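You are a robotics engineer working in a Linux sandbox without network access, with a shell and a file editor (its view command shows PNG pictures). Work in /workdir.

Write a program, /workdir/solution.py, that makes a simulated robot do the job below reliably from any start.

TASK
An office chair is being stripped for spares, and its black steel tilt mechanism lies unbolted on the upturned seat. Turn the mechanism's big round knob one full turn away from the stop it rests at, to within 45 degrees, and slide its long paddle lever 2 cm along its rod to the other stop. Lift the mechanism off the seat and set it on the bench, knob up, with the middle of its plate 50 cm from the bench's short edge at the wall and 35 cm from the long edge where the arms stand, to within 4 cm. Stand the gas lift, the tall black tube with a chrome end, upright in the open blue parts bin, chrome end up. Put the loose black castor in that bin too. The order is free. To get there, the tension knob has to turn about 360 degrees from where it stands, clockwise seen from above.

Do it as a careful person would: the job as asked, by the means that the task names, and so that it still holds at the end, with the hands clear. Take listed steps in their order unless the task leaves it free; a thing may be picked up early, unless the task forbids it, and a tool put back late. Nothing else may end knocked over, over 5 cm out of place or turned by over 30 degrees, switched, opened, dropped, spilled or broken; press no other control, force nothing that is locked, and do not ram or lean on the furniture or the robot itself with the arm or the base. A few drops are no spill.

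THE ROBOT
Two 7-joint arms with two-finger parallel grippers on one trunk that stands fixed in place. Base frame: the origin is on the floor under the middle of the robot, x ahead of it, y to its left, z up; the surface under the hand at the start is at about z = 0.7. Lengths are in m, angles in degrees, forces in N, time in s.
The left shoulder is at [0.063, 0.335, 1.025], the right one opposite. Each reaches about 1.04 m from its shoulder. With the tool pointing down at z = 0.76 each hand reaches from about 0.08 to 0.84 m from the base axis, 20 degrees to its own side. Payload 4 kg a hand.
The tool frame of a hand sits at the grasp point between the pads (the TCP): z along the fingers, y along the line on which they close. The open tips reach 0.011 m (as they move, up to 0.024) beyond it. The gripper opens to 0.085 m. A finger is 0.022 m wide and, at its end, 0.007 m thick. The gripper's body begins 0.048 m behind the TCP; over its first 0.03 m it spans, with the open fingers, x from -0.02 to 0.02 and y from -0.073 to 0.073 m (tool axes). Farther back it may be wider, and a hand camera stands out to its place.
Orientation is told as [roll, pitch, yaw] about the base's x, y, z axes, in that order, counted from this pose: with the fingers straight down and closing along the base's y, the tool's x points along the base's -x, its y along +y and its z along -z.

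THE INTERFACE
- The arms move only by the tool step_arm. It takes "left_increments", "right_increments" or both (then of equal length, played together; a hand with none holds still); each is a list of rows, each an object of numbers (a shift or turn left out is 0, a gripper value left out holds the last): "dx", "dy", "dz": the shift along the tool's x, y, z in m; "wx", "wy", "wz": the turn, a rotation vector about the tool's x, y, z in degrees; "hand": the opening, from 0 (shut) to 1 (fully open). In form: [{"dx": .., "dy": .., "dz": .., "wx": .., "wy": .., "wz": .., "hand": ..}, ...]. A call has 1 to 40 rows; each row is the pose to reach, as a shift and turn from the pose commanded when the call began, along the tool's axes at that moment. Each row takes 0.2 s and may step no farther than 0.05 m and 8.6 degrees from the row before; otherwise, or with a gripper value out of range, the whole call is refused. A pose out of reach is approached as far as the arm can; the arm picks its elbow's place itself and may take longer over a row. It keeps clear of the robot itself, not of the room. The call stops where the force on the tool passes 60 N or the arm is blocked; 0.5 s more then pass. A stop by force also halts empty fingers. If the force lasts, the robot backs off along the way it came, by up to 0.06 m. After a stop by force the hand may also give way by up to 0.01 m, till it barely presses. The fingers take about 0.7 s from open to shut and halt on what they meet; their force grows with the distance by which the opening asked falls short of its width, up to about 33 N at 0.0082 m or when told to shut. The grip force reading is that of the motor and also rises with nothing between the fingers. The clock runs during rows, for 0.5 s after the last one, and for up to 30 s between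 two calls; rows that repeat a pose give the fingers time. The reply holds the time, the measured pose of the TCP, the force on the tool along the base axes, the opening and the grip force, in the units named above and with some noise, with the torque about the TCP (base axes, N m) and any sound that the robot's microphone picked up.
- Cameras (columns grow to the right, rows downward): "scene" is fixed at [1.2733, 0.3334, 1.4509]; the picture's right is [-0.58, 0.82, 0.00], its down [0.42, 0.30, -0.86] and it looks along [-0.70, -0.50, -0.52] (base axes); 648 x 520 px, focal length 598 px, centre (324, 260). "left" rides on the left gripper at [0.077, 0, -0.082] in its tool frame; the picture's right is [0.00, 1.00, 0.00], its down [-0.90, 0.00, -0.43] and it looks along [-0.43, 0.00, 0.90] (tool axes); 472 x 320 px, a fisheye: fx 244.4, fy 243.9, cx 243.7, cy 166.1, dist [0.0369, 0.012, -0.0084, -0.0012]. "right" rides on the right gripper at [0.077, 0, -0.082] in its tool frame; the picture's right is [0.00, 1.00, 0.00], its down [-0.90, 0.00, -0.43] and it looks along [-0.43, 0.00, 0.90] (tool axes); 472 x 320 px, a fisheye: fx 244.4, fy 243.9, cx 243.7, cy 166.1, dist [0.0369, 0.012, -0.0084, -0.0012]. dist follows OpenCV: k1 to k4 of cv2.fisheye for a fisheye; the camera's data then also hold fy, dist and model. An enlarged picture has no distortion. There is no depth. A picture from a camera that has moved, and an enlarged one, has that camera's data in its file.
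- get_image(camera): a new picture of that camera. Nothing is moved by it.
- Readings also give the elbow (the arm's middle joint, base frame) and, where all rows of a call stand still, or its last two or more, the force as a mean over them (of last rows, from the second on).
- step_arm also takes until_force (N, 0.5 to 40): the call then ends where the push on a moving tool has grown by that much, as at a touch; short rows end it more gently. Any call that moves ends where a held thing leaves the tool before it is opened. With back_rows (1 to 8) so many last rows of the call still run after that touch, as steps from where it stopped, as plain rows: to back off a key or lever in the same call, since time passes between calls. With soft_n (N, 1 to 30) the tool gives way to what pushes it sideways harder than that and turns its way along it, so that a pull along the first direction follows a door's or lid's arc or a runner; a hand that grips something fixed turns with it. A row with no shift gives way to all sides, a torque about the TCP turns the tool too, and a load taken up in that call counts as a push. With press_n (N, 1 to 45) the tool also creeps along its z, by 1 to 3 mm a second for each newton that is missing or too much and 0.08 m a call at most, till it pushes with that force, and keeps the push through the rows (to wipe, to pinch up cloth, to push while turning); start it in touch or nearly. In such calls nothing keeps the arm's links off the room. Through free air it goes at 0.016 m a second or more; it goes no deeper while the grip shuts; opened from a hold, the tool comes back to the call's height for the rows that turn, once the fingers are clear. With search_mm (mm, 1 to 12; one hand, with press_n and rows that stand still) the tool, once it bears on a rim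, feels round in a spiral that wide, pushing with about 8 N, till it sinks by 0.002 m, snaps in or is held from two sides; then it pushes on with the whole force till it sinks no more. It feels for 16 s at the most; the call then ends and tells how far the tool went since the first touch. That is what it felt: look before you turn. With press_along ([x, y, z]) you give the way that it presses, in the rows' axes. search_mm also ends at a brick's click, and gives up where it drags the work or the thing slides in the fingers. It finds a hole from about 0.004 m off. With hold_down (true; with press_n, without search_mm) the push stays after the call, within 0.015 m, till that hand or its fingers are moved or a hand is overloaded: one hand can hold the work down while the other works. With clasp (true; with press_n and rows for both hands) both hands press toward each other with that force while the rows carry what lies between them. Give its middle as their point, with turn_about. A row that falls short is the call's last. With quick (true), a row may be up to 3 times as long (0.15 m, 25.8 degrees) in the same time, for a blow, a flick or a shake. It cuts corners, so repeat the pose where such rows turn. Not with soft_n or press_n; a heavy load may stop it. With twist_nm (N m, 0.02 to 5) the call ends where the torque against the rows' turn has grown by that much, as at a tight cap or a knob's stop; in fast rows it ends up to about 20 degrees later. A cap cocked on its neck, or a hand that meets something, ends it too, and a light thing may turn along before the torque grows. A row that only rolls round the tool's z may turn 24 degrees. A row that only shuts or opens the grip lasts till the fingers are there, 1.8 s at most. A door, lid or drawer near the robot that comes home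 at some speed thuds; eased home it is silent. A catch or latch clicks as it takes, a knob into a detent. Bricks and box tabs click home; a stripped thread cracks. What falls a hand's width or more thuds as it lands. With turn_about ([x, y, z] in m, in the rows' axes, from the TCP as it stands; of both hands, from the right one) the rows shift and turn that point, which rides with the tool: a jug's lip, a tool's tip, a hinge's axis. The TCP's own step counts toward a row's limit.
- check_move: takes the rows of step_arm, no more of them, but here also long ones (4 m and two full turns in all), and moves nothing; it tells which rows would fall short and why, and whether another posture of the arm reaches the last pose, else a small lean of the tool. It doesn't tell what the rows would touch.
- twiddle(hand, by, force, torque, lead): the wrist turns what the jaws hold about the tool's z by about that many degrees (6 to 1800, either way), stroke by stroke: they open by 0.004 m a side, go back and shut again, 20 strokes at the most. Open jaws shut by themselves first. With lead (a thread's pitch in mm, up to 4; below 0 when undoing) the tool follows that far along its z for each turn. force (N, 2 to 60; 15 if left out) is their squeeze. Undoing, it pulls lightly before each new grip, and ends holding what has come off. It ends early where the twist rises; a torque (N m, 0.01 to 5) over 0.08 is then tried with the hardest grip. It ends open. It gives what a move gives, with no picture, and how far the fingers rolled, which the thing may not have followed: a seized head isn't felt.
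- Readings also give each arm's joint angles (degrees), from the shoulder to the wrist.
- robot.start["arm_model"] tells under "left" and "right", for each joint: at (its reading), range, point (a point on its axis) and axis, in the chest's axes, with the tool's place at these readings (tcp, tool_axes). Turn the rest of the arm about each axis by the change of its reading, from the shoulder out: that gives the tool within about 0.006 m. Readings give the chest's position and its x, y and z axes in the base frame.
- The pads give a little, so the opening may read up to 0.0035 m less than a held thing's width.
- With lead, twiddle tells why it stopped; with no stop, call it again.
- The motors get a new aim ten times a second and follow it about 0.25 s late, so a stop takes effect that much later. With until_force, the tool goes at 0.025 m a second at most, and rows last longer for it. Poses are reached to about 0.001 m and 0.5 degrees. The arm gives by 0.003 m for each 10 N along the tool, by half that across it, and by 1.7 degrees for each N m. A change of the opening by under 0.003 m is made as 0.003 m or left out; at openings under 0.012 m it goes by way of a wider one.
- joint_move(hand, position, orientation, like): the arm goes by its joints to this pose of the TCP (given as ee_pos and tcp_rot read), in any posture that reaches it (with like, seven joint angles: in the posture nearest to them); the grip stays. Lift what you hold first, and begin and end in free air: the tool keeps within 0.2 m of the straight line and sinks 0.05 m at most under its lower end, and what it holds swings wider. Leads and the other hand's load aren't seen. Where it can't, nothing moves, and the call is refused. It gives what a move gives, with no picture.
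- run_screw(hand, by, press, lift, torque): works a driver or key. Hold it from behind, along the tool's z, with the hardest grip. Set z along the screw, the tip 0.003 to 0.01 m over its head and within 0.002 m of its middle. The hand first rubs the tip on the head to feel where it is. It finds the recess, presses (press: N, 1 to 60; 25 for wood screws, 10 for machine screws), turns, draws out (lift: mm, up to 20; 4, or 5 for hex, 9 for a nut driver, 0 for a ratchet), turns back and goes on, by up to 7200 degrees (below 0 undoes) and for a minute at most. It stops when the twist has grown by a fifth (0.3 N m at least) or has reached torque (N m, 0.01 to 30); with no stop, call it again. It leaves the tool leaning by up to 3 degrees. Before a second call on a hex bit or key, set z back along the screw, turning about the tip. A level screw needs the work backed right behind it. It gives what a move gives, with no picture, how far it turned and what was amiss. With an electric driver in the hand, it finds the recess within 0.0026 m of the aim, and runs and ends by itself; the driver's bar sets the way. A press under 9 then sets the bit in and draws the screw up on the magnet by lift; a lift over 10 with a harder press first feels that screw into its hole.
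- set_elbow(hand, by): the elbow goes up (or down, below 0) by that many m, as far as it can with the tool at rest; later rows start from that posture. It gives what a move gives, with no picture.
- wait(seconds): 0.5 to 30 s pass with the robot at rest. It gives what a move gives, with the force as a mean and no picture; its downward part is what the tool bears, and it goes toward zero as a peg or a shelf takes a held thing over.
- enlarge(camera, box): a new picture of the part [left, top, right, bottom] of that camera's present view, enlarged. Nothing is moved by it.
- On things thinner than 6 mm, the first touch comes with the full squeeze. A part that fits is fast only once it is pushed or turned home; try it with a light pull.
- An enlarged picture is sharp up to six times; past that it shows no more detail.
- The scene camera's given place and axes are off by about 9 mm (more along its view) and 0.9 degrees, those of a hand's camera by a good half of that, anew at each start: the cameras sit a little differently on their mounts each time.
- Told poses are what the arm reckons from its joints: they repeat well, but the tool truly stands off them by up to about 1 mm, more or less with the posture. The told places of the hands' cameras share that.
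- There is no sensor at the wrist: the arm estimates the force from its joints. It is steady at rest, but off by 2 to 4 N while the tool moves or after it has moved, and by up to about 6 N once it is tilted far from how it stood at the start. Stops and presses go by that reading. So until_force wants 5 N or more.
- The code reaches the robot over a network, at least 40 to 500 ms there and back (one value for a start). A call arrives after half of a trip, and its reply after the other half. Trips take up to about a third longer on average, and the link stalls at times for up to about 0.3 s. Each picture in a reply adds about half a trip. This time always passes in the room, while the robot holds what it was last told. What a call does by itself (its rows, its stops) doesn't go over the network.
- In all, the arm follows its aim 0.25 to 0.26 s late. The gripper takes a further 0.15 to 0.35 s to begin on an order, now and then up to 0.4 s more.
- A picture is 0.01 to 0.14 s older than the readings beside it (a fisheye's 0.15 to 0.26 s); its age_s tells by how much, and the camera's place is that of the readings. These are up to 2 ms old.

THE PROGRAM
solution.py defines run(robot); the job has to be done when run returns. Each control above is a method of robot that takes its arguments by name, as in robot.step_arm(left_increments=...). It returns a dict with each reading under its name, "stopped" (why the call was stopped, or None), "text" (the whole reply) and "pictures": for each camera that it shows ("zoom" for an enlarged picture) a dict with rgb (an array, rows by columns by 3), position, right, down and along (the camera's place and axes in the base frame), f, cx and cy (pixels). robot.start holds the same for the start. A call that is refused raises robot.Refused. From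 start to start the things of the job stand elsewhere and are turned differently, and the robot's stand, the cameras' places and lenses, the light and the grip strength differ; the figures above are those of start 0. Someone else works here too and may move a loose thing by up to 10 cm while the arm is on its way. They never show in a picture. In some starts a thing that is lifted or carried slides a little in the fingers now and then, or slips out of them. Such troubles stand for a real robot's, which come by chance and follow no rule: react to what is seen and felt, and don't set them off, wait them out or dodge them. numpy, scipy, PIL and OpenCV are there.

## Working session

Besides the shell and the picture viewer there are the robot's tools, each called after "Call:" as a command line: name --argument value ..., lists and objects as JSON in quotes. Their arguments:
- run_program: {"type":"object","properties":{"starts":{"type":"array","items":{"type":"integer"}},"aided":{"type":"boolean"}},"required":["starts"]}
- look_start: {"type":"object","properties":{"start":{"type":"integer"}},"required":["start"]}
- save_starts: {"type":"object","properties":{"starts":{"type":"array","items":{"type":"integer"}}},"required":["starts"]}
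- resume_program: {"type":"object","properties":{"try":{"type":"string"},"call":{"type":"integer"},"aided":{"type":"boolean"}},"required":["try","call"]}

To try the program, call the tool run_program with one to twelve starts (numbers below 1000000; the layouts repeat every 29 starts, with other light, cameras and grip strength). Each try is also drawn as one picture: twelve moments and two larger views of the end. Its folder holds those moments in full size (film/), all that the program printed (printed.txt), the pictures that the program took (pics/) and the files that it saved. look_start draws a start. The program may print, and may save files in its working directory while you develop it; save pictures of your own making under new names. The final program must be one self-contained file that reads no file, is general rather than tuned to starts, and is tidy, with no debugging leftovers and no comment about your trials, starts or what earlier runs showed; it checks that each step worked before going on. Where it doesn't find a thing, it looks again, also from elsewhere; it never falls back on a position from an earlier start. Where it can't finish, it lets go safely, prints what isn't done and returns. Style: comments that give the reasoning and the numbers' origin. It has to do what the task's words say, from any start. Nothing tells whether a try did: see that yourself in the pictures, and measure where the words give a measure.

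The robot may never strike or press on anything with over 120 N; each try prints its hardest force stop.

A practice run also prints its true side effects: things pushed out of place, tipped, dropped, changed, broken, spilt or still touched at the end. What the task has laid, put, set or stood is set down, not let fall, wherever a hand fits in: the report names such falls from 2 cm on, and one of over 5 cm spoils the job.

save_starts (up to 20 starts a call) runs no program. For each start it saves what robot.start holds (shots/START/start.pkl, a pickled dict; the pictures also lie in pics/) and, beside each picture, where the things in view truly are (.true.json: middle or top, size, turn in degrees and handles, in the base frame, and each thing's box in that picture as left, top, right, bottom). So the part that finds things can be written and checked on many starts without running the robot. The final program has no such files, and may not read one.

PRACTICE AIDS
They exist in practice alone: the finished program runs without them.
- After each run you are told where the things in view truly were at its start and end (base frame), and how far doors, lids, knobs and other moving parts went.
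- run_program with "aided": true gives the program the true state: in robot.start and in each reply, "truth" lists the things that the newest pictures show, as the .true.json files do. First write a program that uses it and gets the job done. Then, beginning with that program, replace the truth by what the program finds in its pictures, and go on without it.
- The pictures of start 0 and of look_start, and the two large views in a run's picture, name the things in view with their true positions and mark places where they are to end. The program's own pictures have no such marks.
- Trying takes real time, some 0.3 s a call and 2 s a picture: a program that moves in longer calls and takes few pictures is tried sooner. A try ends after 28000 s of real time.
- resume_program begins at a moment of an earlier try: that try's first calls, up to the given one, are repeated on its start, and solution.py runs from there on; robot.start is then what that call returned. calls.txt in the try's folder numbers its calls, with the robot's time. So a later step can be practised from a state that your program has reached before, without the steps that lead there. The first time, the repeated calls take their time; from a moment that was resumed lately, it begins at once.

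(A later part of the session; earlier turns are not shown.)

```bash
cd /workdir && cat parts/p3_arm.py
```

```text
# ------------------------------------------------------------------------------- the arms

UPPER_ARM, FOREARM, HAND = 0.4208, 0.3143, 0.3095     # joint 2 - joint 4 - joint 6 - TCP (arm_model)
JOINT_SIGNS = {"left": np.array([-1, 1, 1, 1, 1, 1, 1]), "right": np.array([1, 1, -1, 1, -1, 1, -1])}
FULL_OPENING = 0.085

# The arm's own masses (kg) and where they sit: shares of the upper arm, of the forearm and of
# the hand.  They are the data sheet's for this make of arm and gripper.
LINK_MASSES = np.array([[1.164, 0.24, 0, 0], [1.164, 0.78, 0, 0], [0.93, 1, 0.24, 0],
                        [0.678, 1, 0.87, 0], [0.678, 1, 1, 0.15], [0.5, 1, 1, 0.44],
                        [1.1, 1, 1, 0.69]])
# Joint 2 is rated 39 N m, of which these masses and a load may take 36 before it stalls.  The
# 4 kg payload therefore holds near the body only: at arm's length 1.4 kg is all it bears.
SHOULDER_STALL = 36.2

# Balls (x, y, z, radius in tool axes) that cover wrist, gripper, fingers and cameras.
HAND_BALLS = np.array([[0, 0, -0.31, 0.055], [0, 0, -0.25, 0.05], [0, 0, -0.19, 0.045],
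                       [0, 0, -0.145, 0.043], [0, 0, -0.11, 0.038], [0, 0, -0.07, 0.023],
                       [0.045, 0, -0.15, 0.035], [0.081, 0, -0.092, 0.021],
                       [0, 0.053, -0.07, 0.02], [0, -0.053, -0.07, 0.02],
                       [0, 0.052, -0.03, 0.016], [0, -0.052, -0.03, 0.016],
                       [0, 0.045, 0.0, 0.013], [0, -0.045, 0.0, 0.013]])
LINK_RADIUS = 0.052
LEAST_ROOM = 0.01           # arm poses and found places are each good to some 5 mm

Load = namedtuple("Load", "weight centre balls")       # what a hand carries, in tool axes
Route = namedtuple("Route", "poses postures cost")     # cost: that of its most strained posture
NO_LOAD = Load(0.0, np.zeros(3), np.zeros((0, 4)))


class Link:
    """The connection to the robot; it keeps the newest readings."""

    def __init__(self, robot):
        self.robot = robot
        self.readings = dict(robot.start)

    def call(self, control, **arguments):
        try:
            reply = getattr(self.robot, control)(**arguments)
        except self.robot.Refused as refusal:
            raise Trouble(f"{control} was refused: {refusal}") from refusal
        self.readings.update(reply)
        return reply


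class Arm:
    """One arm: its readings, its moves and a model to plan its postures with.

    `obstacles` is a function that gives the Blocks to keep clear of.
    """

    def __init__(self, link, side, obstacles):
        self.link, self.side, self.obstacles = link, side, obstacles
        model = link.readings["arm_model"][side]
        first, second = np.array(model["point"][:2]) + link.readings["chest position"]
        self.shoulder = at_height(first, second[2])
        self.limits = np.array(model["range"]) + [6, -6]      # spare for the model's error
        self.signs = JOINT_SIGNS[side]
        self.other = None
        self.target = self.pose         # rows count from the commanded pose, not the measured
        self.load = NO_LOAD

    def reading(self, name):
        return np.array(self.link.readings[f"{self.side}_{name}"], float)

    @property
    def pose(self):
        turn = Rotation.from_euler("xyz", self.reading("tcp_rot"), degrees=True)
        return Pose(self.reading("ee_pos"), turn.as_matrix() @ TOOL_AT_ZERO)

    @property
    def joints(self):
        return self.reading("joint angles")

    @property
    def opening(self):
        return float(self.reading("grip_width"))

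    # -- the model: a ball joint at shoulder and wrist (true to about 0.012 m at the elbow)

    def chain(self, q):
        """Upper arm, forearm and hand as vectors (n, 3, 3), and the tool's axes, for joints q."""
        a = (np.atleast_2d(q) * self.signs).T
        upper = rot_z(a[0]) @ rot_y(a[1])
        fore = upper @ rot_z(a[2]) @ rot_y(a[3])
        tool = fore @ rot_z(a[4]) @ rot_y(a[5]) @ rot_z(a[6] + 180)
        return np.stack([UPPER_ARM * upper[..., 2], FOREARM * fore[..., 2], HAND * tool[..., 2]], 1), tool

    def postures(self, pose):
        """All joint angles that give this pose, with the elbow swung round in steps of 7.5."""
        span = pose.p - HAND * pose.R[:, 2] - self.shoulder
        length = np.linalg.norm(span)
        if not 0.25 < length < UPPER_ARM + FOREARM - 0.008:
            return np.zeros((0, 7))
        axis = span / length
        along = (UPPER_ARM ** 2 - FOREARM ** 2 + length ** 2) / (2 * length)
        above = unit(UP - axis[2] * axis)
        swing = np.radians(np.arange(-120, 121, 7.5))[:, None]
        elbow = along * axis + np.sqrt(UPPER_ARM ** 2 - along ** 2) * (
            np.cos(swing) * above + np.sin(swing) * np.cross(above, axis))
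        frame, angles = np.eye(3), []
        for direction in (unit(elbow), unit(span - elbow), pose.R[:, 2] + 0 * elbow):
            seen = (direction[:, None] @ frame)[:, 0]
            angles += [bearing(seen), np.degrees(np.arccos(np.clip(seen[:, 2], -1, 1)))]
            frame = frame @ rot_z(angles[-2]) @ rot_y(angles[-1])
        q = np.stack(angles + [bearing(-pose.R[:, 0] @ frame)], 1)
        # The wrist can also bend the other way, with the joints beside it turned half round.
        q = np.vstack([q, q * [1, 1, 1, 1, 1, -1, 1] + [0, 0, 0, 0, 180, 0, 180]])
        q = wrap(q * self.signs)
        return q[((q > self.limits[:, 0]) & (q < self.limits[:, 1])).all(1)]

    def balls(self, q, load):
        """Centres (n, k, 3) and radii (k) of the balls that cover the arm and its load."""
        links, tool = self.chain(q)
        shares = [[s, 0, 0] for s in np.linspace(0.15, 1, 8)] + [[1, s, 0] for s in np.linspace(0.15, 0.85, 5)]
        hand = np.vstack([HAND_BALLS, load.balls])
        tips = links.sum(1)[:, None] + hand[:, :3] @ tool.transpose(0, 2, 1)
        centres = self.shoulder + np.concatenate([np.array(shares) @ links, tips], 1)
        return centres, np.r_[np.full(len(shares), LINK_RADIUS), hand[:, 3]]

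    def room(self, q, load):
        """The least gap between arm or load and the obstacles, the other arm or its own upper part."""
        centres, radii = self.balls(q, load)
        gap = np.min([block.distance(centres) for block in self.obstacles()], 0)
        others, other_radii = self.other.balls(self.other.joints, self.other.load)
        between = distance.cdist(centres.reshape(-1, 3), others[0]) - other_radii
        # The robot refuses moves that bring its own parts close, hence 0.03 m more between them.
        gap = np.minimum(gap, between.min(1).reshape(gap.shape) - 0.03)
        column = Block(level(self.shoulder), np.zeros(2), self.shoulder[2]).distance(centres[:, 10:])
        upper = np.linalg.norm(centres[:, 10:] - centres[:, 2:3], axis=-1)
        gap[:, 10:] = np.minimum(gap[:, 10:], np.minimum(column, upper) - LINK_RADIUS - 0.03)
        return (gap - radii).min(1)

    def shoulder_torque(self, q, load):
        """Gravity's torque on joint 2.  It falls when the elbow swings sideways, since only the
        reach in the upper arm's own direction counts; joint 3 takes the rest."""
        links, tool = self.chain(q)
        moment = 9.81 * (LINK_MASSES[:, 0] @ LINK_MASSES[:, 1:]) @ links
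        moment = moment + load.weight * (links.sum(1) + tool @ load.centre)
        return np.abs((moment * toward(np.atleast_2d(q)[:, 0] * self.signs[0])).sum(1))

    def strain(self, q, load):
        """How bad each posture is: near obstacles, heavy on joint 2 or low at the elbow."""
        if not len(q):
            return np.zeros(0)
        room, torque = self.room(q, load), self.shoulder_torque(q, load)
        elbow = self.chain(q)[0][:, 0, 2]
        cost = (np.maximum(0.06 - room, 0) / 0.02) ** 2 + np.maximum(torque - 32, 0) ** 2 + 3 * (UPPER_ARM - elbow)
        return np.where((room > LEAST_ROOM) & (torque < SHOULDER_STALL + 1), cost, np.inf)

    def remoteness(self, q):
        return (((q - self.joints) / 90) ** 2).sum(-1)

    def least_strain(self, pose, load):
        return self.strain(self.postures(pose), load).min(initial=np.inf)

    def jumps(self, first, last):
        """The joints' changes; with the wrist nearly straight, joints 5 and 7 undo each other."""
        jump = (last - first) * self.signs
        bend = np.radians(np.maximum(np.abs(first[..., 5]), np.abs(last[..., 5])))
        jump[..., 6] += jump[..., 4] * np.cos(bend)
        jump[..., 4] *= np.sqrt(np.maximum(np.sin(bend), 0.2))
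        return np.abs(jump)

    def route(self, poses, loads, first=None):
        """The best Route through closely spaced poses, or None; `first` is a posture to lead on from."""
        stages = [] if first is None else [(first[None], [0.0], None)]
        total = np.zeros(1)
        for pose, load in zip(poses, loads):
            q = self.postures(pose)
            strain = self.strain(q, load)
            q, strain = q[np.isfinite(strain)], strain[np.isfinite(strain)]
            cost, origin = strain, None
            if len(q) and stages:
                jump = self.jumps(stages[-1][0], q[:, None])
                ways = total + np.where(jump.max(-1) < 45, ((jump / 25) ** 2).sum(-1), np.inf)
                origin, cost = ways.argmin(1), cost + ways.min(1)
            elif len(q):
                cost = cost + self.remoteness(q)
            if not np.isfinite(cost).any():
                return None
            stages.append((q, strain, origin))
            total = cost
        index, postures, worst = total.argmin(), [], 0.0
        for q, strain, origin in reversed(stages):
            postures.append(q[index])
            worst = max(worst, strain[index])
            index = None if origin is None else origin[index]
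        return Route(poses, postures[::-1][-len(poses):], worst)

    def clear_between(self, first, last):
        """For pairs of postures: whether the arm is free while all joints run evenly between."""
        first, last = np.broadcast_arrays(np.atleast_2d(first), np.atleast_2d(last))
        share = np.linspace(0, 1, 17)[:, None, None]
        q = (first + share * (last - first)).reshape(-1, 7)
        room = self.room(q, self.load).reshape(17, -1)
        tool = self.chain(q)[0].sum(1).reshape(17, -1, 3)
        # Past 0.2 m of stray or 0.05 m of sag joint_move would pick some other way, unchecked.
        stray = np.linalg.norm(tool - tool[0] - share * (tool[-1] - tool[0]), axis=-1).max(0)
        sag = np.minimum(tool[0, :, 2], tool[-1, :, 2]) - tool[..., 2].min(0)
        wanted = np.minimum(0.03, np.minimum(room[0], room[-1]) - 0.003)
        return (room.min(0) > wanted) & (stray < 0.15) & (sag < 0.035)

    # -- moves

    def finish(self, reply, target):
        """Note what is commanded now; True if the move ran to its end."""
        reached = not reply["stopped"] and np.linalg.norm(self.pose.p - target.p) < 0.025
        self.target = target if reached else self.pose
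        return reached

    def swing(self, pose, q):
        """Go by the joints to a pose, in the posture q."""
        angles = Rotation.from_matrix(pose.R @ TOOL_AT_ZERO).as_euler("xyz", degrees=True)
        reply = self.link.call("joint_move", hand=self.side, position=pose.p.tolist(),
                               orientation=angles.tolist(), like=np.asarray(q).tolist())
        if not self.finish(reply, pose):
            raise Trouble(f"the {self.side} arm stopped short: {reply['stopped']}")

    def roll_of(self, q):
        return q[6] * self.signs[6]

    def roll(self, angle):
        """Turn the last joint alone; above 0 is clockwise, looking along the fingers."""
        self.swing(Pose(self.target.p, self.target.R @ rot_z(angle)), self.joints + np.eye(7)[6] * self.signs * angle)

    def stray(self, first, last, postures):
        """How far a swing keeps from the tool poses of some postures, in units of what is allowed."""
        links, tool = self.chain(np.linspace(first, last, 41))
        wanted_links, wanted_tool = self.chain(np.array(postures))
        miss = np.linalg.norm(links.sum(1)[:, None] - wanted_links.sum(1), axis=-1) / 0.006
        lean = np.linalg.norm(tool[:, None] - wanted_tool, axis=-2).max(-1) / np.radians(3)
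        return np.maximum(miss, lean).min(0).max()

    def hop(self, pose, q):
        """Swing to a pose close by, in so many pieces that the tool keeps to the straight line."""
        start, here = self.target, self.joints
        tips = self.chain(np.linspace(here, q, 3))[0].sum(1)
        pieces = int(np.ceil(np.sqrt(np.linalg.norm(tips[1] - (tips[0] + tips[2]) / 2) / 0.004)))
        step = np.r_[pose.p - start.p, Rotation.from_matrix(pose.R @ start.R.T).as_rotvec()]
        for share in np.arange(1, pieces) / pieces:
            self.swing(start.nudged(share * step), here + share * (q - here))
        self.swing(pose, q)

    def follow(self, poses, postures):
        """Go along a route in as few swings as keep the tool within 0.006 m and 3 degrees of it."""
        done = -1
        while done < len(poses) - 1:
            here, reach = (self.joints if done < 0 else postures[done]), done + 1
            for last in range(done + 2, len(poses)):
                q = np.linspace(here, postures[last], 21)
                worst = self.shoulder_torque(np.array(postures[done + 1:last + 1]), self.load).max()
                if (self.stray(here, postures[last], postures[done + 1:last]) > 1
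                        or self.room(q, self.load._replace(balls=NO_LOAD.balls)).min() < LEAST_ROOM
                        or self.shoulder_torque(q[2:], self.load).max() > max(worst, SHOULDER_STALL - 2)):
                    break
                reach = last
            (self.hop if reach == done + 1 else self.swing)(poses[reach], postures[reach])
            done = reach

    def close_in(self, poses, postures):
        """Go along a route in short hops, feeling after each whether the fingers have met something.

        Rows would not do here: with the wrist nearly straight they throw the elbow about.
        """
        free = self.reading("contact_force")
        for pose, q in zip(poses, postures):
            self.hop(pose, q)
            if np.linalg.norm(self.reading("contact_force") - free) > 15:
                raise Trouble(f"the {self.side} hand met something on its way in")

    def easiest(self, pose, count):
        """The few postures for a pose that are least strained and nearest to the present one."""
        q = self.postures(pose)
        cost = self.strain(q, self.load) + self.remoteness(q)
        return q[[i for i in np.argsort(cost)[:count] if np.isfinite(cost[i])]]

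    def travel(self, pose, posture=None):
        """Go through free air to a pose: directly, or else by way of one or two other postures."""
        goals = self.easiest(pose, 8) if posture is None else np.atleast_2d(posture)
        if not len(goals):
            raise Trouble(f"the {self.side} arm has no free posture for {pose.p.round(2)}")
        direct = self.clear_between(self.joints, goals)
        if direct.any():
            return self.swing(pose, goals[direct.argmax()])
        for q in self.detour(self.joints, goals[0]):
            links, tool = self.chain(q)
            self.swing(Pose(self.shoulder + links[0].sum(0), tool[0]), q)
        return self.swing(pose, goals[0])

    def detour(self, first, last):
        """Postures, drawn at random round the direct way, through which the way is free."""
        dice = np.random.default_rng(0)

        def length(a, b):
            return np.linalg.norm((a - b) * [2, 2, 1.5, 1.5, 1, 1, 0.5], axis=-1)

        for spread in (12, 25, 40):
            q = first + dice.random((700, 1)) * (last - first) + dice.normal(0, spread, (700, 7))
            q = q[((q > self.limits[:, 0]) & (q < self.limits[:, 1])).all(1)]
            q = q[self.room(q, self.load) > 0.045]
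            q = q[np.argsort(length(first, q) + length(q, last))[:150]]
            if not len(q):
                continue
            out, home = self.clear_between(first, q), self.clear_between(q, last)
            if (out & home).any():
                return [q[(out & home).argmax()]]
            pairs = np.array([(a, b) for a in q[out][:15] for b in q[home][:15]])
            if len(pairs):
                free = pairs[self.clear_between(pairs[:, 0], pairs[:, 1])]
                if len(free):
                    return free[(length(first, free[:, 0]) + length(*free.swapaxes(0, 1))
                                 + length(free[:, 1], last)).argmin()]
        raise Trouble(f"the {self.side} arm finds no free way")

    def line(self, pose, step=0.03, turn=6.0, **options):
        """Go straight to a pose, by so much a row; False if the move was stopped."""
        while True:
            start = self.target
            whole = np.r_[start.local(pose.p), Rotation.from_matrix(start.R.T @ pose.R).as_rotvec(degrees=True)]
            count = max(1, int(np.ceil(max(np.linalg.norm(whole[:3]) / step, np.linalg.norm(whole[3:]) / turn))))
            rows = np.outer(np.arange(1, min(count, 40) + 1) / count, whole)      # 40 rows a call
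            reply = self.link.call("step_arm", **options, **{
                f"{self.side}_increments": [dict(zip(("dx", "dy", "dz", "wx", "wy", "wz"), row))
                                            for row in rows.tolist()]})
            end = Pose(start(rows[-1, :3]), start.R @ Rotation.from_rotvec(rows[-1, 3:], degrees=True).as_matrix())
            if not self.finish(reply, end):
                return False
            if count <= 40:
                return True

    def go(self, pose, **options):
        """Like line, for a move that nothing should stop."""
        if not self.line(pose, **options):
            raise Trouble(f"the {self.side} arm stopped short: {self.link.readings['stopped']}")

    def grip(self, opening):
        rows = [{"hand": min(1.0, opening / FULL_OPENING)}]
        self.finish(self.link.call("step_arm", **{f"{self.side}_increments": rows}), self.target)

    def force(self):
        """The force on the tool, as a mean at rest."""
        self.link.call("wait", seconds=0.6)
        return self.reading("contact_force")
```

```bash
cd /workdir && cat parts/p5_job.py
```

```text
# ------------------------------------------------------------------------------- the job

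FROM_WALL_EDGE, FROM_ARMS_EDGE = 0.50, 0.35
HOVER = 0.09                # from here the camera sees the part and the fingers are clear of it
WAY_IN = 4                  # poses from the hover to the grasp
CLEARANCE = 0.03            # under a carried part
LANDING = 0.02              # the last stretch down is made by feel
ALMOST = 0.01 * UP          # ... so that a hand need only be clear this far above its place
FLOOR_TOP = 3.0             # a height for blocks that nothing may pass over

# The robot's own stand: the beam that carries the arms and the post on it.
STAND = [Block(level([0, 0, 0]), np.array([0.18, 0.46]), 0.745),
         Block(level([-0.035, 0, 0]), np.array([0.03, 0.03]), FLOOR_TOP)]

# hold: the tool's pose in the part's axes; width: what the jaws then read; cost: how unwelcome;
# leans: the part's poses, in its level axes, from standing level to the way that it is carried.
Grasp = namedtuple("Grasp", "hold width cost leans", defaults=([level([0, 0, 0])],))
# landing: from how high above its pose the part is lowered by feel.
Place = namedtuple("Place", "pose landing cost")
Plan = namedtuple("Plan", "arm grasp route place")


def hover_over(tool):
    """Up and back from a grasp, so that the open fingers leave the part cleanly."""
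    return tool.shifted(HOVER * unit(UP - tool.R[:, 2]))


def way_in(tool):
    return [Pose(p, tool.R) for p in np.linspace(hover_over(tool).p, tool.p, WAY_IN)]


def as_load(part, hold, bulk=True):
    balls = np.c_[hold.local(part.balls[:, :3]), part.balls[:, 3]] if bulk else NO_LOAD.balls
    return Load(part.weight, hold.local(part.centre), balls)


def moved(a, b, symmetric=False):
    """Whether two sightings differ by more than a grasp or a set-down forgives."""
    return apart(a.p, b.p) > 0.012 or (not symmetric and abs(wrap(a.yaw - b.yaw)) > 8)


class Job:
    def __init__(self, robot):
        self.link = Link(robot)
        self.eyes = Eyes(self.link)
        self.arms = [Arm(self.link, side, self.obstacles) for side in ("left", "right")]
        self.left, self.right = self.arms
        self.left.other, self.right.other = self.right, self.left
        self.fixed = STAND + [Block(level([0, 0, 0]), np.array([2.0, 2.0]), BENCH)]
        self.where = {}             # part's name -> its pose when last seen
        self.in_hand = None         # the part being worked on is no obstacle
        self.goal = None
        self.knob_turned = 0.0

    # -- knowing the bench

    def obstacles(self, but=None):
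        return self.fixed + [block for part in (MECHANISM, BIN, CASTOR, GAS_LIFT)
                             if part.name in self.where and part is not self.in_hand and part is not but
                             for block in blocks_of(part, self.where[part.name])]

    def at(self, part):
        if part.name not in self.where:
            raise Trouble(f"the {part.name} is nowhere to be seen")
        return self.where[part.name]

    def resting(self, part):
        return level(self.at(part).p, self.at(part).yaw)

    def park(self, arm):
        """Hand high above the bench in front of its shoulder, the camera looking over the work."""
        pose = Pose(np.array([0.36, 0.85 * arm.shoulder[1], BENCH + 0.52]), TOOL_AT_ZERO)
        if np.linalg.norm(arm.target.p - pose.p) > 0.005:
            arm.travel(pose)

    def survey(self):
        for arm in self.arms:
            self.park(arm)
        self.where.update(self.eyes.survey(self.where))
        if self.goal is None:
            corner, seat = self.eyes.bench()
            self.goal = corner([FROM_ARMS_EDGE, -FROM_WALL_EDGE, 0])
            self.fixed += [seat, Block(level(corner([0, 1.0, 0]), corner.yaw), np.array([2.0, 1.0]), FLOOR_TOP)]

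    def look_again(self, arm, part):
        """Find a part anew with a hand's camera; True if it is no longer where it was."""
        before = self.at(part)
        found = self.eyes.close_look(arm.side, part, before)
        if found is None:
            raise Trouble(f"the {part.name} is not where it was")
        self.where[part.name] = found
        return moved(before, found, symmetric=part is GAS_LIFT)

    def in_bin(self, part):
        return (np.abs(self.at(BIN).local(self.at(part).p)[:2]) < [0.11, 0.07]).all()

    def gaps(self, centres, radii, but=None):
        """For each set of balls (n, k, 3): the least gap to what stands on the bench."""
        return np.min([(block.distance(np.asarray(centres)) - radii).min(-1)
                       for block in self.obstacles(but) if block.top > BENCH], 0)

    def part_gaps(self, part, poses):
        return self.gaps([pose(part.balls[:, :3]) for pose in poses], part.balls[:, 3], but=part)

    # -- planning a carry

    def carry_route(self, arm, part, grasp, place, first, bound):
        """The Route that takes a part to just above a Place, if it costs less than `bound`.

        The way runs up, round the shoulder and down, as low as it can: the lower, the less harm
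        is done if the part slips.  Unless the part is held already, the way in comes before it.
        """
        hold, leans, goal = grasp.hold, grasp.leans, place.pose
        load, weight = as_load(part, hold), as_load(part, hold, bulk=False)
        held = arm.load is not NO_LOAD
        start = arm.target.then(hold.inverse()) if held else self.resting(part)
        lead = [arm.target] if held else way_in(start.then(hold))
        ends = np.array([start.p, goal.p]) - arm.shoulder
        reach, angle = np.hypot(ends[:, 0], ends[:, 1]), bearing(ends)
        sweep = angle[1] - angle[0]
        turn = sweep + wrap(goal.yaw - start.yaw - sweep)
        steps = int(max(apart(start.p, goal.p) / 0.035, abs(turn) / 10)) + 1
        low = goal.shifted(place.landing * UP)
        lowest = max(self.at(part).p[2] + CLEARANCE, goal.p[2] + CLEARANCE, low.p[2])

        def column(pose, z):
            heights = np.linspace(pose.p[2], z, int(np.ceil(abs(z - pose.p[2]) / 0.035)) + 1)
            return [level(at_height(pose.p, height), pose.yaw) for height in heights[1:]]

        best = None
        for extra in np.arange(0, 0.16, 0.025):
            height, penalty = lowest + extra, 60 * extra
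            if penalty >= (best.cost if best else bound):
                break
            across = [level(at_height(arm.shoulder + np.interp(s, [0, 1], reach) * toward(angle[0] + s * sweep),
                                      height), start.yaw + s * turn) for s in np.linspace(0, 1, steps + 1)[1:]]
            # 0.015 m lower, for what the part may sag or slide in the fingers.
            if self.part_gaps(part, [pose.shifted(-0.015 * UP).then(leans[-1]) for pose in across]).min() < LEAST_ROOM:
                continue
            up = [start.then(lean) for lean in leans[1:]] + [pose.then(leans[-1]) for pose in column(start, height)]
            down = [pose.then(leans[-1]) for pose in column(across[-1], low.p[2])]
            down += [low.then(lean) for lean in leans[-2::-1]]
            by_feel = column(low, goal.p[2] + ALMOST[2])
            poses = up + [pose.then(leans[-1]) for pose in across] + down + by_feel
            loads = [weight] * len(lead + up) + [load] * len(across) + [weight] * len(down + by_feel)
            route = arm.route(lead + [pose.then(hold) for pose in poses], loads, first)
            if route and route.cost + penalty < (best.cost if best else bound):
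                best = Route(route.poses[:-len(by_feel)], route.postures[:-len(by_feel)], route.cost + penalty)
        return best

    def plan_carry(self, part, places, picks, from_here):
        """The best Plan among some picks (arm, grasp) and the Places that go with each hold.

        The strain at a way's two ends is quick to find and bounds its cost, so that only the
        promising ways need be worked out.
        """
        def strain(arm, grasp, pose):
            return arm.least_strain(pose.shifted(ALMOST).then(grasp.hold), as_load(part, grasp.hold, bulk=False))

        start = self.resting(part)
        rated = [(0.0 if from_here else strain(arm, grasp, start), arm, grasp) for arm, grasp in picks]
        options = []
        for at_start, arm, grasp in sorted(rated, key=lambda pick: pick[0] + pick[2].cost)[:12]:
            for place in places(grasp.hold) if np.isfinite(at_start) else []:
                cost = place.cost + grasp.cost + abs(wrap(place.pose.yaw - start.yaw)) / 90
                options.append((cost + max(at_start, strain(arm, grasp, place.pose)), cost, arm, grasp, place))
        best, least = None, np.inf
        for count, (bound, cost, arm, grasp, place) in enumerate(sorted(options, key=lambda option: option[0])):
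            if bound >= least or count > (25 if best else 150):
                break
            route = self.carry_route(arm, part, grasp, place, arm.joints if from_here else None, least - cost)
            if route:
                best, least = Plan(arm, grasp, route, place), cost + route.cost
        if best is None:
            raise Trouble(f"there is no free way to carry the {part.name}")
        return best

    def plan_reach(self, part, picks, from_here, dislike=lambda arm, q: 0.0):
        """The Plan for the easiest of some picks, for work on a part where it stands."""
        options = []
        for arm, grasp in picks:
            route = arm.route(way_in(self.resting(part).then(grasp.hold)), [NO_LOAD] * WAY_IN,
                              arm.joints if from_here else None)
            if route:
                cost = grasp.cost + route.cost + arm.remoteness(route.postures[0]) + dislike(arm, route.postures[-1])
                options.append((cost, Plan(arm, grasp, route, None)))
        if not options:
            raise Trouble(f"no hand can get at the {part.name}")
        return min(options, key=lambda option: option[0])[1]

    # -- taking and putting

    def take(self, part, grasps, planner):
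        """Bring a hand over a part, following it if someone moves it meanwhile, and grip it.

        planner(picks, from_here) gives a Plan for the part as it is known; the last is returned.
        """
        for _ in range(4):
            self.in_hand = part
            arm, grasp, route, _ = planner([(arm, grasp) for arm in self.arms for grasp in grasps], False)
            self.in_hand = None
            self.park(arm.other)
            arm.travel(route.poses[0], route.postures[0])
            if not self.look_again(arm, part):
                break
        else:
            raise Trouble(f"the {part.name} does not stay put")
        self.in_hand = part
        plan = planner([(arm, grasp)], True)
        arm.close_in(plan.route.poses[:WAY_IN], plan.route.postures[:WAY_IN])
        arm.grip(0.0)
        self.check_hold(arm, part, grasp)
        return plan

    def check_hold(self, arm, part, grasp):
        if abs(arm.opening - grasp.width) > 0.008:
            raise Trouble(f"the {part.name} is not in the jaws (they read {arm.opening:.3f} m)")

    def let_go(self, arm):
        """Open and back away, first by a little only so that the fingers touch nothing beside."""
        arm.load = NO_LOAD
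        arm.grip(arm.opening + 0.016)
        way_out = way_in(arm.target)[-2::-1]
        route = arm.route(way_out, [NO_LOAD] * len(way_out), arm.joints)
        if route:
            arm.follow(route.poses, route.postures)
        else:
            arm.go(way_out[-1], step=0.02)
        arm.grip(FULL_OPENING)
        self.in_hand = None

    def set_down(self, arm, part, place):
        """Lower till the support bears the part's weight and a little more; False if that is too soon.

        A part that has slid in the fingers lands up to 0.02 m early.
        """
        start = arm.target
        if arm.line(start.shifted(-(place.landing + 0.015) * UP), step=0.004, until_force=part.weight + 6):
            raise Trouble(f"the {part.name} met nothing to stand on")
        if start.p[2] - arm.pose.p[2] > place.landing - 0.022:
            return True
        arm.go(start)
        return False

    def transfer(self, part, grasps, places, landmark=None):
        """Pick a part up and set it down at one of `places`, which may depend on a `landmark`."""
        taken = []

        def planner(picks, from_here):
            return self.plan_carry(part, lambda hold: [place for place in places(hold) if all(
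                apart(place.pose.p, spot) > 0.015 for spot in taken)], picks, from_here)

        arm, grasp, route, place = self.take(part, grasps, planner)
        arm.load = as_load(part, grasp.hold)
        arm.follow(route.poses[WAY_IN:], route.postures[WAY_IN:])
        for _ in range(4):
            self.check_hold(arm, part, grasp)
            if landmark is None or not self.look_again(arm, landmark):
                if self.set_down(arm, part, place):
                    break
                taken.append(place.pose.p)
            _, _, route, place = planner([(arm, grasp)], True)
            arm.follow(route.poses, route.postures)
        else:
            raise Trouble(f"the {part.name} finds no place to stand")
        self.where[part.name] = arm.pose.then(grasp.hold.inverse())
        self.let_go(arm)

    # -- the steps

    def places_in_bin(self, part, wanted_gap, forward):
        """Places on the bin's floor where part and hand have room; `forward` draws them to its front."""
        def places(hold):
            bin_pose = self.at(BIN)
            balls = np.vstack([part.balls, np.c_[hold(HAND_BALLS[:, :3]) + ALMOST, HAND_BALLS[:, 3]]])
            spots = np.array([[x, y, BIN_FLOOR] for x in np.arange(-0.08, 0.071, 0.01)
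                              for y in np.arange(-0.03, 0.031, 0.01)])
            rated = []
            for turn in np.arange(0, 360, 20):
                yaw = bin_pose.yaw + turn
                rear = (part.balls[:, :3] @ rot_z(turn)[0] - part.balls[:, 3]).min()
                gaps = self.gaps(Pose(bin_pose(spots)[:, None], rot_z(yaw))(balls[:, :3]), balls[:, 3])
                costs = np.where(gaps > 0.006, (np.maximum(wanted_gap - gaps, 0) / 0.004) ** 2, np.inf)
                costs += forward * (0.04 - spots[:, 0] - rear)
                rated += [Place(level(bin_pose(spots[i]), yaw), BIN_RIM, costs[i])
                          for i in np.argsort(costs)[:2] if np.isfinite(costs[i])]
            return rated
        return places

    def bin_castor(self):
        if self.in_bin(CASTOR):
            return
        # The wheel spins freely, so the castor rolls out of jaws that meet its hood aslant.  They
        # take the wheel alone, past the hood's two ends, or else wheel and hood along the stem.
        grasps = [Grasp(Pose(at_height(0.004 * toward(line + 90), CASTOR_TOP - 0.008), aim(line + side, tilt)),
                        0.061, cost + abs(tilt) / 14)
                  for line, cost in ((77, 0), (0, 3)) for side in (90, -90) for tilt in (0, 14, -14)]
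        self.transfer(CASTOR, grasps, self.places_in_bin(CASTOR, 0.02, 100), BIN)

    def bin_gas_lift(self):
        if self.in_bin(GAS_LIFT):
            return
        # From the side, under the chrome end's top: the palm stays off the valve's button there.
        grasps = [Grasp(Pose(np.array([0, 0, GAS_LIFT_TOP - below]), aim(heading, tilt)), 0.027, cost)
                  for heading in range(0, 360, 20) for tilt, below, cost in ((55, 0.06, 0), (25, 0.03, 3))]
        self.transfer(GAS_LIFT, grasps, self.places_in_bin(GAS_LIFT, 0.032, 0), BIN)

    def room_at_paddle(self, poses):
        """Whether a hand could get at the paddle; a ball of its size stands in for it."""
        spot = at_height(PADDLE - [0.01, 0, 0], 0.1)
        return self.gaps([pose([spot]) for pose in poses], 0.065, but=MECHANISM) > LEAST_ROOM

    def places_for_mechanism(self):
        """Places at the goal and, for the heavy lift off the seat, also stops on the way to it."""
        shifts = [(0, 0), (0, -0.012), (0.012, 0), (0, 0.012), (-0.012, 0)]
        if self.at(MECHANISM).p[2] > BENCH + 0.02:
            shifts += [(x, y) for x in (-0.08, -0.04, 0, 0.04, 0.08) for y in (-0.04, -0.08, -0.12, -0.16)]
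        poses = [level(self.goal + [x, y, 0], yaw) for x, y in shifts for yaw in range(-30, 91, 10)]
        places = []
        for pose, gap, free in zip(poses, self.part_gaps(MECHANISM, poses), self.room_at_paddle(poses)):
            off = apart(pose.p, self.goal)
            if gap > 0.012 and (free or off > 0.02):
                places.append(Place(pose, LANDING, (6 if off > 0.02 else 60 * off) + (max(0.05 - gap, 0) / 0.015) ** 2))
        return places

    def move_mechanism(self):
        # The jaws take the knob along a line that passes (nearly) over the centre of mass, 17
        # degrees off the plate's long axis; otherwise the plate swings down about that line.
        # A flat hand keeps the arm's own weight nearer to the shoulder.
        turns = [(aim(heading + side, tilt), abs(heading + 14) / 2 + tilt / 50)
                 for heading in (-14, -9) for side in (0, 180) for tilt in (0, 30, 55, 65, 74, 80)]
        leans = [tipped(np.array([-0.087, -0.12, 0]), -104, angle) for angle in (0, 7, 14, 20)]
        grasps = [Grasp(Pose(KNOB - 0.004 * R[:, 2], R), 0.057, cost, leans) for R, cost in turns]
        for _ in range(3):
            now = self.at(MECHANISM)
            if apart(now.p, self.goal) < 0.026 and self.room_at_paddle([now])[0]:
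                return
            places = self.places_for_mechanism()
            self.transfer(MECHANISM, grasps, lambda hold: places)
            self.survey()

    def slide_lever(self):
        if self.eyes.slide > LEVER_TRAVEL - 0.003:
            return
        spot = at_height(PADDLE - [self.eyes.slide, 0, 0], 0.03)
        grasps = [Grasp(Pose(spot, aim(heading, tilt)), 0.036, abs(tilt) / 10)
                  for heading in (22, 202) for tilt in (0, -25, 25)]
        arm = self.take(MECHANISM, grasps, partial(self.plan_reach, MECHANISM)).arm
        pull = -self.at(MECHANISM).R[:, 0] * [1, 1, 0]
        arm.line(arm.target.shifted((LEVER_TRAVEL - self.eyes.slide + 0.006) * pull), step=0.003)
        self.let_go(arm)

    def turn_knob(self):
        if self.knob_turned > 345:
            return
        grasps = [Grasp(Pose(KNOB + [0, 0, 0.008], aim(heading, 0)), 0.057, 0) for heading in range(0, 360, 30)]
        arm = self.take(MECHANISM, grasps, partial(
            self.plan_reach, MECHANISM, dislike=lambda arm, q: (arm.roll_of(q) + 90) ** 2 / 200)).arm
        while True:
            stroke = min(360 - self.knob_turned, 180, 160 - arm.roll_of(arm.joints))
            arm.roll(stroke)
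            self.knob_turned += stroke
            self.eyes.close_look(arm.side, MECHANISM, self.at(MECHANISM), quiet=True)
            if self.knob_turned > 345:
                break
            arm.grip(FULL_OPENING)
            arm.roll(-stroke)
            arm.grip(0.0)
        self.let_go(arm)

    def recover(self):
        for arm in self.arms:
            arm.target = arm.pose
            if arm.opening < FULL_OPENING - 0.004 or arm.load is not NO_LOAD:
                if arm.load is not NO_LOAD and arm.opening > 0.01:
                    arm.line(arm.target.shifted(-0.2 * UP), step=0.005, until_force=arm.load.weight + 6)
                self.let_go(arm)
        self.in_hand = None


def run(robot):
    job = Job(robot)
    for step in (job.bin_castor, job.move_mechanism, job.slide_lever, job.turn_knob, job.bin_gas_lift):
        for _ in range(3):
            try:
                print("STEP", step.__name__)
                job.survey()
                step()
                break
            except Trouble as trouble:
                print(f"{step.__name__}: {trouble}")
                job.recover()
    job.survey()
```

```bash
cd /workdir && cat parts/p4a_fit.py parts/p4b_shapes.py
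```

```text
# ------------------------------------------------------------------------------- pictures

EDGE_SPACING = 0.005        # between the points that stand for a model's edges


class Shape:
    """What a thing looks like: a union of convex solids, each given by its corners."""

    def __init__(self, *solids):
        self.solids = solids
        planes, rows = [], []
        for corners in solids:
            hull = ConvexHull(corners)
            planes.append(np.unique(hull.equations.round(6), axis=0))
            for face, k in np.argwhere(hull.neighbors > np.arange(len(hull.neighbors))[:, None]):
                normals = hull.equations[[face, hull.neighbors[face, k]], :3]
                a, b = corners[np.delete(hull.simplices[face], k)]
                count = int(np.ceil(np.linalg.norm(b - a) / EDGE_SPACING - 0.2))
                if normals[0] @ normals[1] < 0.9999:
                    rows += [[a + (b - a) * (i + 0.5) / count, (b - a) / count, *normals] for i in range(count)]
        rows = np.array(rows)
        self.points, self.pieces, self.normals = rows[:, 0], rows[:, 1], rows[:, 2:]
        # Facets that stand for a round surface meet at under 40 degrees, and show no crease.
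        self.crease = (rows[:, 2] * rows[:, 3]).sum(1) < np.cos(np.radians(40))
        self.planes = np.vstack(planes) + [0, 0, 0, 0.0003]     # shrunk, lest edges hide themselves
        self.first_planes = np.cumsum([0] + [len(p) for p in planes[:-1]])

    def hides(self, points, eye):
        """Whether the line from each point to the eye runs through one of the solids."""
        near = points @ self.planes[:, :3].T + self.planes[:, 3]
        far = self.planes[:, :3] @ eye + self.planes[:, 3]
        crossing = near / (near - far + 1e-12)
        enters = np.maximum.reduceat(np.where(near > far, crossing, 0), self.first_planes, 1)
        leaves = np.minimum.reduceat(np.where(near > far, 1, crossing), self.first_planes, 1)
        return (np.maximum(enters, 0) < np.minimum(leaves, 1)).any(1)

    def edges(self, pose, eye, most=600):
        """Middles and spans of the short pieces of crease and outline that the eye sees."""
        eye = pose.local(eye)
        facing = (self.normals @ eye > np.einsum("nkj,nj->nk", self.normals, self.points)).sum(1)
        seen = np.flatnonzero((facing == 1) | ((facing == 2) & self.crease))
        seen = seen[np.linspace(0, len(seen) - 1, min(most, len(seen))).astype(int)]
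        seen = seen[~self.hides(self.points[seen], eye)]
        return pose(self.points[seen]), self.pieces[seen] @ pose.R.T


def sample(image, uv):
    """The image's values at pixels uv (any leading shape); 0 outside it."""
    maps = np.float32(uv).reshape(len(uv), -1, 2)
    return cv2.remap(image, maps, None, cv2.INTER_LINEAR).reshape(uv.shape[:-1] + image.shape[2:])


class View:
    """A picture with its camera; `mount` corrects the told place, in the camera's own axes."""

    def __init__(self, picture, mount):
        axes = np.array([picture["right"], picture["down"], picture["along"]], float).T
        self.camera = Pose(np.array(picture["position"], float), axes).then(mount)
        self.focal = np.array([picture["f"], picture.get("fy", picture["f"])])
        self.centre = np.array([picture["cx"], picture["cy"]])
        self.fisheye = picture["dist"] if picture.get("model") == "fisheye" else None
        self.rgb = np.float32(picture["rgb"])
        # On a log scale an edge between two blacks counts as much as one between two light greys.
        self.logs = np.log(self.rgb + 20)
        self.clear = np.ones(self.rgb.shape[:2], np.float32)    # 0 where the robot is in the way
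        self.blockers = []                                      # (shape, pose) of things in the way
        self.slopes_at = {}

    def project(self, points):
        seen = self.camera.local(points)
        if self.fisheye is None:
            scale = 1 / np.maximum(seen[..., 2], 1e-3)
        else:
            aside = np.hypot(seen[..., 0], seen[..., 1]) + 1e-9
            angle = np.minimum(np.arctan2(aside, seen[..., 2]), 1.5)
            scale = angle * np.polyval([*self.fisheye[::-1], 1], angle * angle) / aside
        return self.centre + self.focal * seen[..., :2] * scale[..., None]

    def pixels(self, size, at):
        """How many pixels a length spans at a place."""
        return size * self.focal[0] / np.linalg.norm(at - self.camera.p, axis=-1)

    def normals(self, points, pieces):
        """The unit normals and the lengths, in the picture, of short pieces of edge."""
        along = self.project(points + pieces / 2) - self.project(points - pieces / 2) + 1e-9
        return unit(along[:, ::-1] * [1, -1]), np.linalg.norm(along, axis=1)

    def blot(self, points):
        """Mark what lies within the outline of some points as hidden."""
        cv2.fillConvexPoly(self.clear, cv2.convexHull(np.int32(self.project(points).clip(-9999, 9999).round())), 0)

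    def sees(self, points):
        seen = sample(self.clear, self.project(points)) > 0.99
        for shape, pose in self.blockers:
            seen &= ~shape.hides(pose.local(points), pose.local(self.camera.p))
        return seen

    def slopes(self, blur):
        """The picture's slopes along its two axes (rows, columns, 3 colours) after some blur."""
        blur = 0.7 * 1.3 ** max(0, round(np.log(blur / 0.7) / np.log(1.3)))
        if blur not in self.slopes_at:
            smooth = cv2.GaussianBlur(self.logs, (0, 0), blur)
            self.slopes_at[blur] = [cv2.Sobel(smooth, cv2.CV_32F, *axis, scale=blur / 8) for axis in ((1, 0), (0, 1))]
        return self.slopes_at[blur]

    def grain(self, spread):
        """The edges' directions as (cos, sin) of twice their angle, spread over so many pixels.

        The length is near 1 at any clear edge, faint or strong, and near 0 on plain surfaces.
        """
        across, down = self.slopes(max(0.8, spread / 2.5))
        tensor = np.dstack([(across ** 2 - down ** 2).sum(2), (2 * across * down).sum(2), (across ** 2 + down ** 2).sum(2)])
        tensor = cv2.GaussianBlur(tensor, (0, 0), spread)
        return tensor[..., :2] / (tensor[..., 2:] + FAINT ** 2) * self.clear[..., None]


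FAINT = 0.035               # a slope this small is wood grain or noise rather than an edge
# score: the share of the edges in view that the picture shows; seen: the share that is in view.
Match = namedtuple("Match", "score pose seen", defaults=(1.0,))


def scan(view, shape, poses, shifts, tolerance):
    """For each pose, the Match at the best of some shifts; edges count within about `tolerance`."""
    grain = view.grain(max(0.6, np.median([view.pixels(tolerance, pose.p) for pose in poses])))
    matches = []
    for pose in poses:
        points, pieces = shape.edges(pose, view.camera.p, 200)
        normals, lengths = view.normals(points, pieces)
        wanted = toward(2 * bearing(normals))[:, :2] * (lengths / lengths.sum())[:, None]
        scores = sample(grain, view.project(points + shifts[:, None])).reshape(len(shifts), -1) @ wanted.ravel()
        matches.append(Match(scores.max(), pose.shifted(shifts[scores.argmax()])))
    return sorted(matches, key=lambda match: -match.score)


# For each piece of edge: how its offset follows a nudge of the pose, the offset (m) to the
# picture's edge, how clear that is (0 to 1), how far it was sought (m) and its pixels in view.
Edges = namedtuple("Edges", "follows offsets clearness widths lengths")


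def seek_edges(view, shape, pose, reach):
    """Look across each of a shape's edges for the picture's edge, within about `reach` (m)."""
    points, pieces = shape.edges(pose, view.camera.p)
    uv, scale = view.project(points), view.pixels(1.0, points)
    normals, lengths = view.normals(points, pieces)
    width = np.maximum(reach * scale, 1.0)
    steps = width[:, None] * np.linspace(-2, 2, 33)
    spots = uv[:, None] + steps[..., None] * normals[:, None]
    across, down = (sample(slope, spots) for slope in view.slopes(max(0.9, np.median(width) / 5)))
    c, s = normals.T[..., None, None]
    square, aslant = ((across * c + down * s) ** 2).sum(2), ((down * c - across * s) ** 2).sum(2)
    clearness = np.maximum(square - 3 * aslant, 0) / (square + FAINT ** 2) * (sample(view.clear, spots) > 0.99)
    clearness *= square >= ndimage.maximum_filter1d(square, 3, axis=1)
    clearness[:, [0, -1]] = 0
    best = np.arange(len(uv)), (clearness * square ** 0.15 * np.exp(-0.5 * (steps / width[:, None]) ** 2)).argmax(1)
    follows = np.stack([((view.project(points + 1e-4 * axis) - uv) * normals).sum(1) for axis in np.eye(3)], 1)
    follows /= 1e-4 * scale[:, None]
    return Edges(np.c_[follows, np.cross(points - pose.p, follows)], steps[best] / scale, clearness[best],
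                 width / scale, lengths * view.sees(points))


def fit(view, shape, pose, give, reach):
    """Pull a shape onto a picture's edges, from up to `reach` away, and give the Match.

    give: how far it may be off along and about the base's axes (m, rad); 0 holds it fast.
    The score is the share of the edges in view that are found within 1.2 mm or one pixel.
    """
    total, give = np.zeros(6), np.asarray(give, float)
    for width in np.r_[np.geomspace(reach, 0.0012, 5), 0.0012, 0.0012]:
        edges = seek_edges(view, shape, pose, width)
        if np.count_nonzero(edges.lengths) < 40:
            return Match(0.0, pose, 0.0)
        shares = edges.clearness * edges.lengths / edges.lengths.sum()
        step, scaled = np.zeros(6), edges.follows * give
        prior = np.divide(total, give, out=np.zeros(6), where=give > 0)
        for _ in range(4):
            # Neighbours on an edge err together: the whole counts as some 50 independent points.
            weights = 50 * shares / (edges.widths ** 2 + 4 * (edges.offsets - edges.follows @ step) ** 2)
            step = give * np.linalg.solve(scaled.T * weights @ scaled + np.eye(6), scaled.T * weights @ edges.offsets - prior)
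        pose, total = pose.nudged(step), total + step
    met = np.abs(edges.offsets - edges.follows @ step) < edges.widths
    return Match(shares[met].sum(), pose, np.mean(edges.lengths > 0))


# ------------------------------------------------------------------------------- what things look like

def circle(radius):
    """Points round a circle in the xy plane, close enough to pass for round."""
    count = int(np.clip(2 * np.pi * radius / EDGE_SPACING, 12, 36))
    return radius * toward(np.arange(count) * 360 / count)


def drum(x, y, radius, bottom, top, top_radius=None):
    return np.vstack([circle(radius) + [x, y, bottom], circle(top_radius or radius) + [x, y, top]])


def rod(a, b, radius):
    """A level round bar."""
    ring = circle(radius) @ (rot_z(bearing(np.subtract(b, a))) @ rot_y(90)).T
    return np.vstack([ring + a, ring + b])


def slab(xs, ys, zs, rounding=0.0):
    """A box between two values on each axis, with its upright edges rounded."""
    ring = circle(rounding) if rounding else np.zeros((1, 3))
    return np.vstack([ring + [x, y, z] for x in (xs[0] + rounding, xs[1] - rounding)
                      for y in (ys[0] + rounding, ys[1] - rounding) for z in zs])


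BENCH_SIZE = np.array([0.775, 1.30])
BENCH_SHAPE = Shape(slab((0, BENCH_SIZE[0]), (-BENCH_SIZE[1], 0), (-0.0002, 0), 0.015))
PADDLE_SHAPE = Shape(level(PADDLE, PADDLE_YAW)(slab((-0.0275, 0.0275), (-0.0165, 0.0165), (-0.0045, 0.0045))))


@cache
def mechanism_shape(slide):
    """Plate, housing, knob, socket and its bore; then the lever, slid out by so much."""
    bend = np.array([-0.168, -0.007, 0.019])
    lever = [rod(bend + [0.133 + slide, 0, 0], bend, 0.003), rod(bend, [-0.206, -0.029, 0.019], 0.003),
             *PADDLE_SHAPE.solids]
    return Shape(slab((-0.087, 0.087), (-0.12, 0.12), (0, 0.003), 0.012),
                 slab((-0.0345, 0.0345), (-0.0825, 0.098), (0.003, 0.0335), 0.006),
                 drum(0, 0.056, 0.0255, 0.048, 0.084, 0.025),
                 drum(0, -0.038, 0.018, 0.0335, 0.066), drum(0, -0.038, 0.014, 0.066, 0.0662),
                 *[solid - [slide, 0, 0] for solid in lever])


# Sides, back, front, floor and the lip inside the back.
BIN_SHAPE = Shape(slab((-0.1175, 0.1175), (0.0705, 0.073), (0, BIN_RIM)),
                  slab((-0.1175, 0.1175), (-0.073, -0.0705), (0, BIN_RIM)),
                  *[slab(xs, (-0.0705, 0.0705), zs) for xs, zs in (
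                      ((-0.1175, -0.115), (0, BIN_RIM)), ((0.115, 0.1175), (0, 0.0655)),
                      ((-0.115, 0.115), (0, 0.004)), ((-0.115, -0.1055), (0.11, 0.12)))])
# Wheel, the white ring's two rims, hood, boss and stem.
CASTOR_SHAPE = Shape(drum(0, 0, 0.0295, 0.0015, 0.0525), drum(0, 0, 0.027, 0.0525, CASTOR_TOP),
                     drum(0, 0, 0.0205, CASTOR_TOP, 0.0542),
                     np.vstack([0.033 * toward(np.linspace(-88, 56, 15)) + [0, 0, z] for z in (0.008, 0.05)]),
                     rod([0.0, -0.0215, 0.028], [0.036, -0.0215, 0.028], 0.0105),
                     rod([0.036, -0.0215, 0.028], [0.059, -0.0215, 0.028], 0.0045))
# Tube, chrome end and the valve's button.
GAS_LIFT_SHAPE = Shape(drum(0, 0, 0.025, 0, 0.216), drum(0, 0, 0.0138, 0.216, 0.343), drum(0, 0, 0.004, 0.343, 0.351))
# The pads of the open fingers, in the tool's axes.
PADS_SHAPE = Shape(*[slab((-0.011, 0.011), ys, (-0.0265, 0.0115)) for ys in ((0.0425, 0.0485), (-0.0485, -0.0425))])
# What else of the open gripper its camera sees: each finger and its links, and the palm.
GRIPPER_SOLIDS = [solid * [1, side, 1] for side in (1, -1) for solid in (
    slab((-0.012, 0.012), (0.0415, 0.056), (-0.03, 0.0125)), slab((-0.019, 0.019), (0.033, 0.075), (-0.05, -0.03)),
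    slab((-0.02, 0.02), (0, 0.075), (-0.08, -0.046)))]
```

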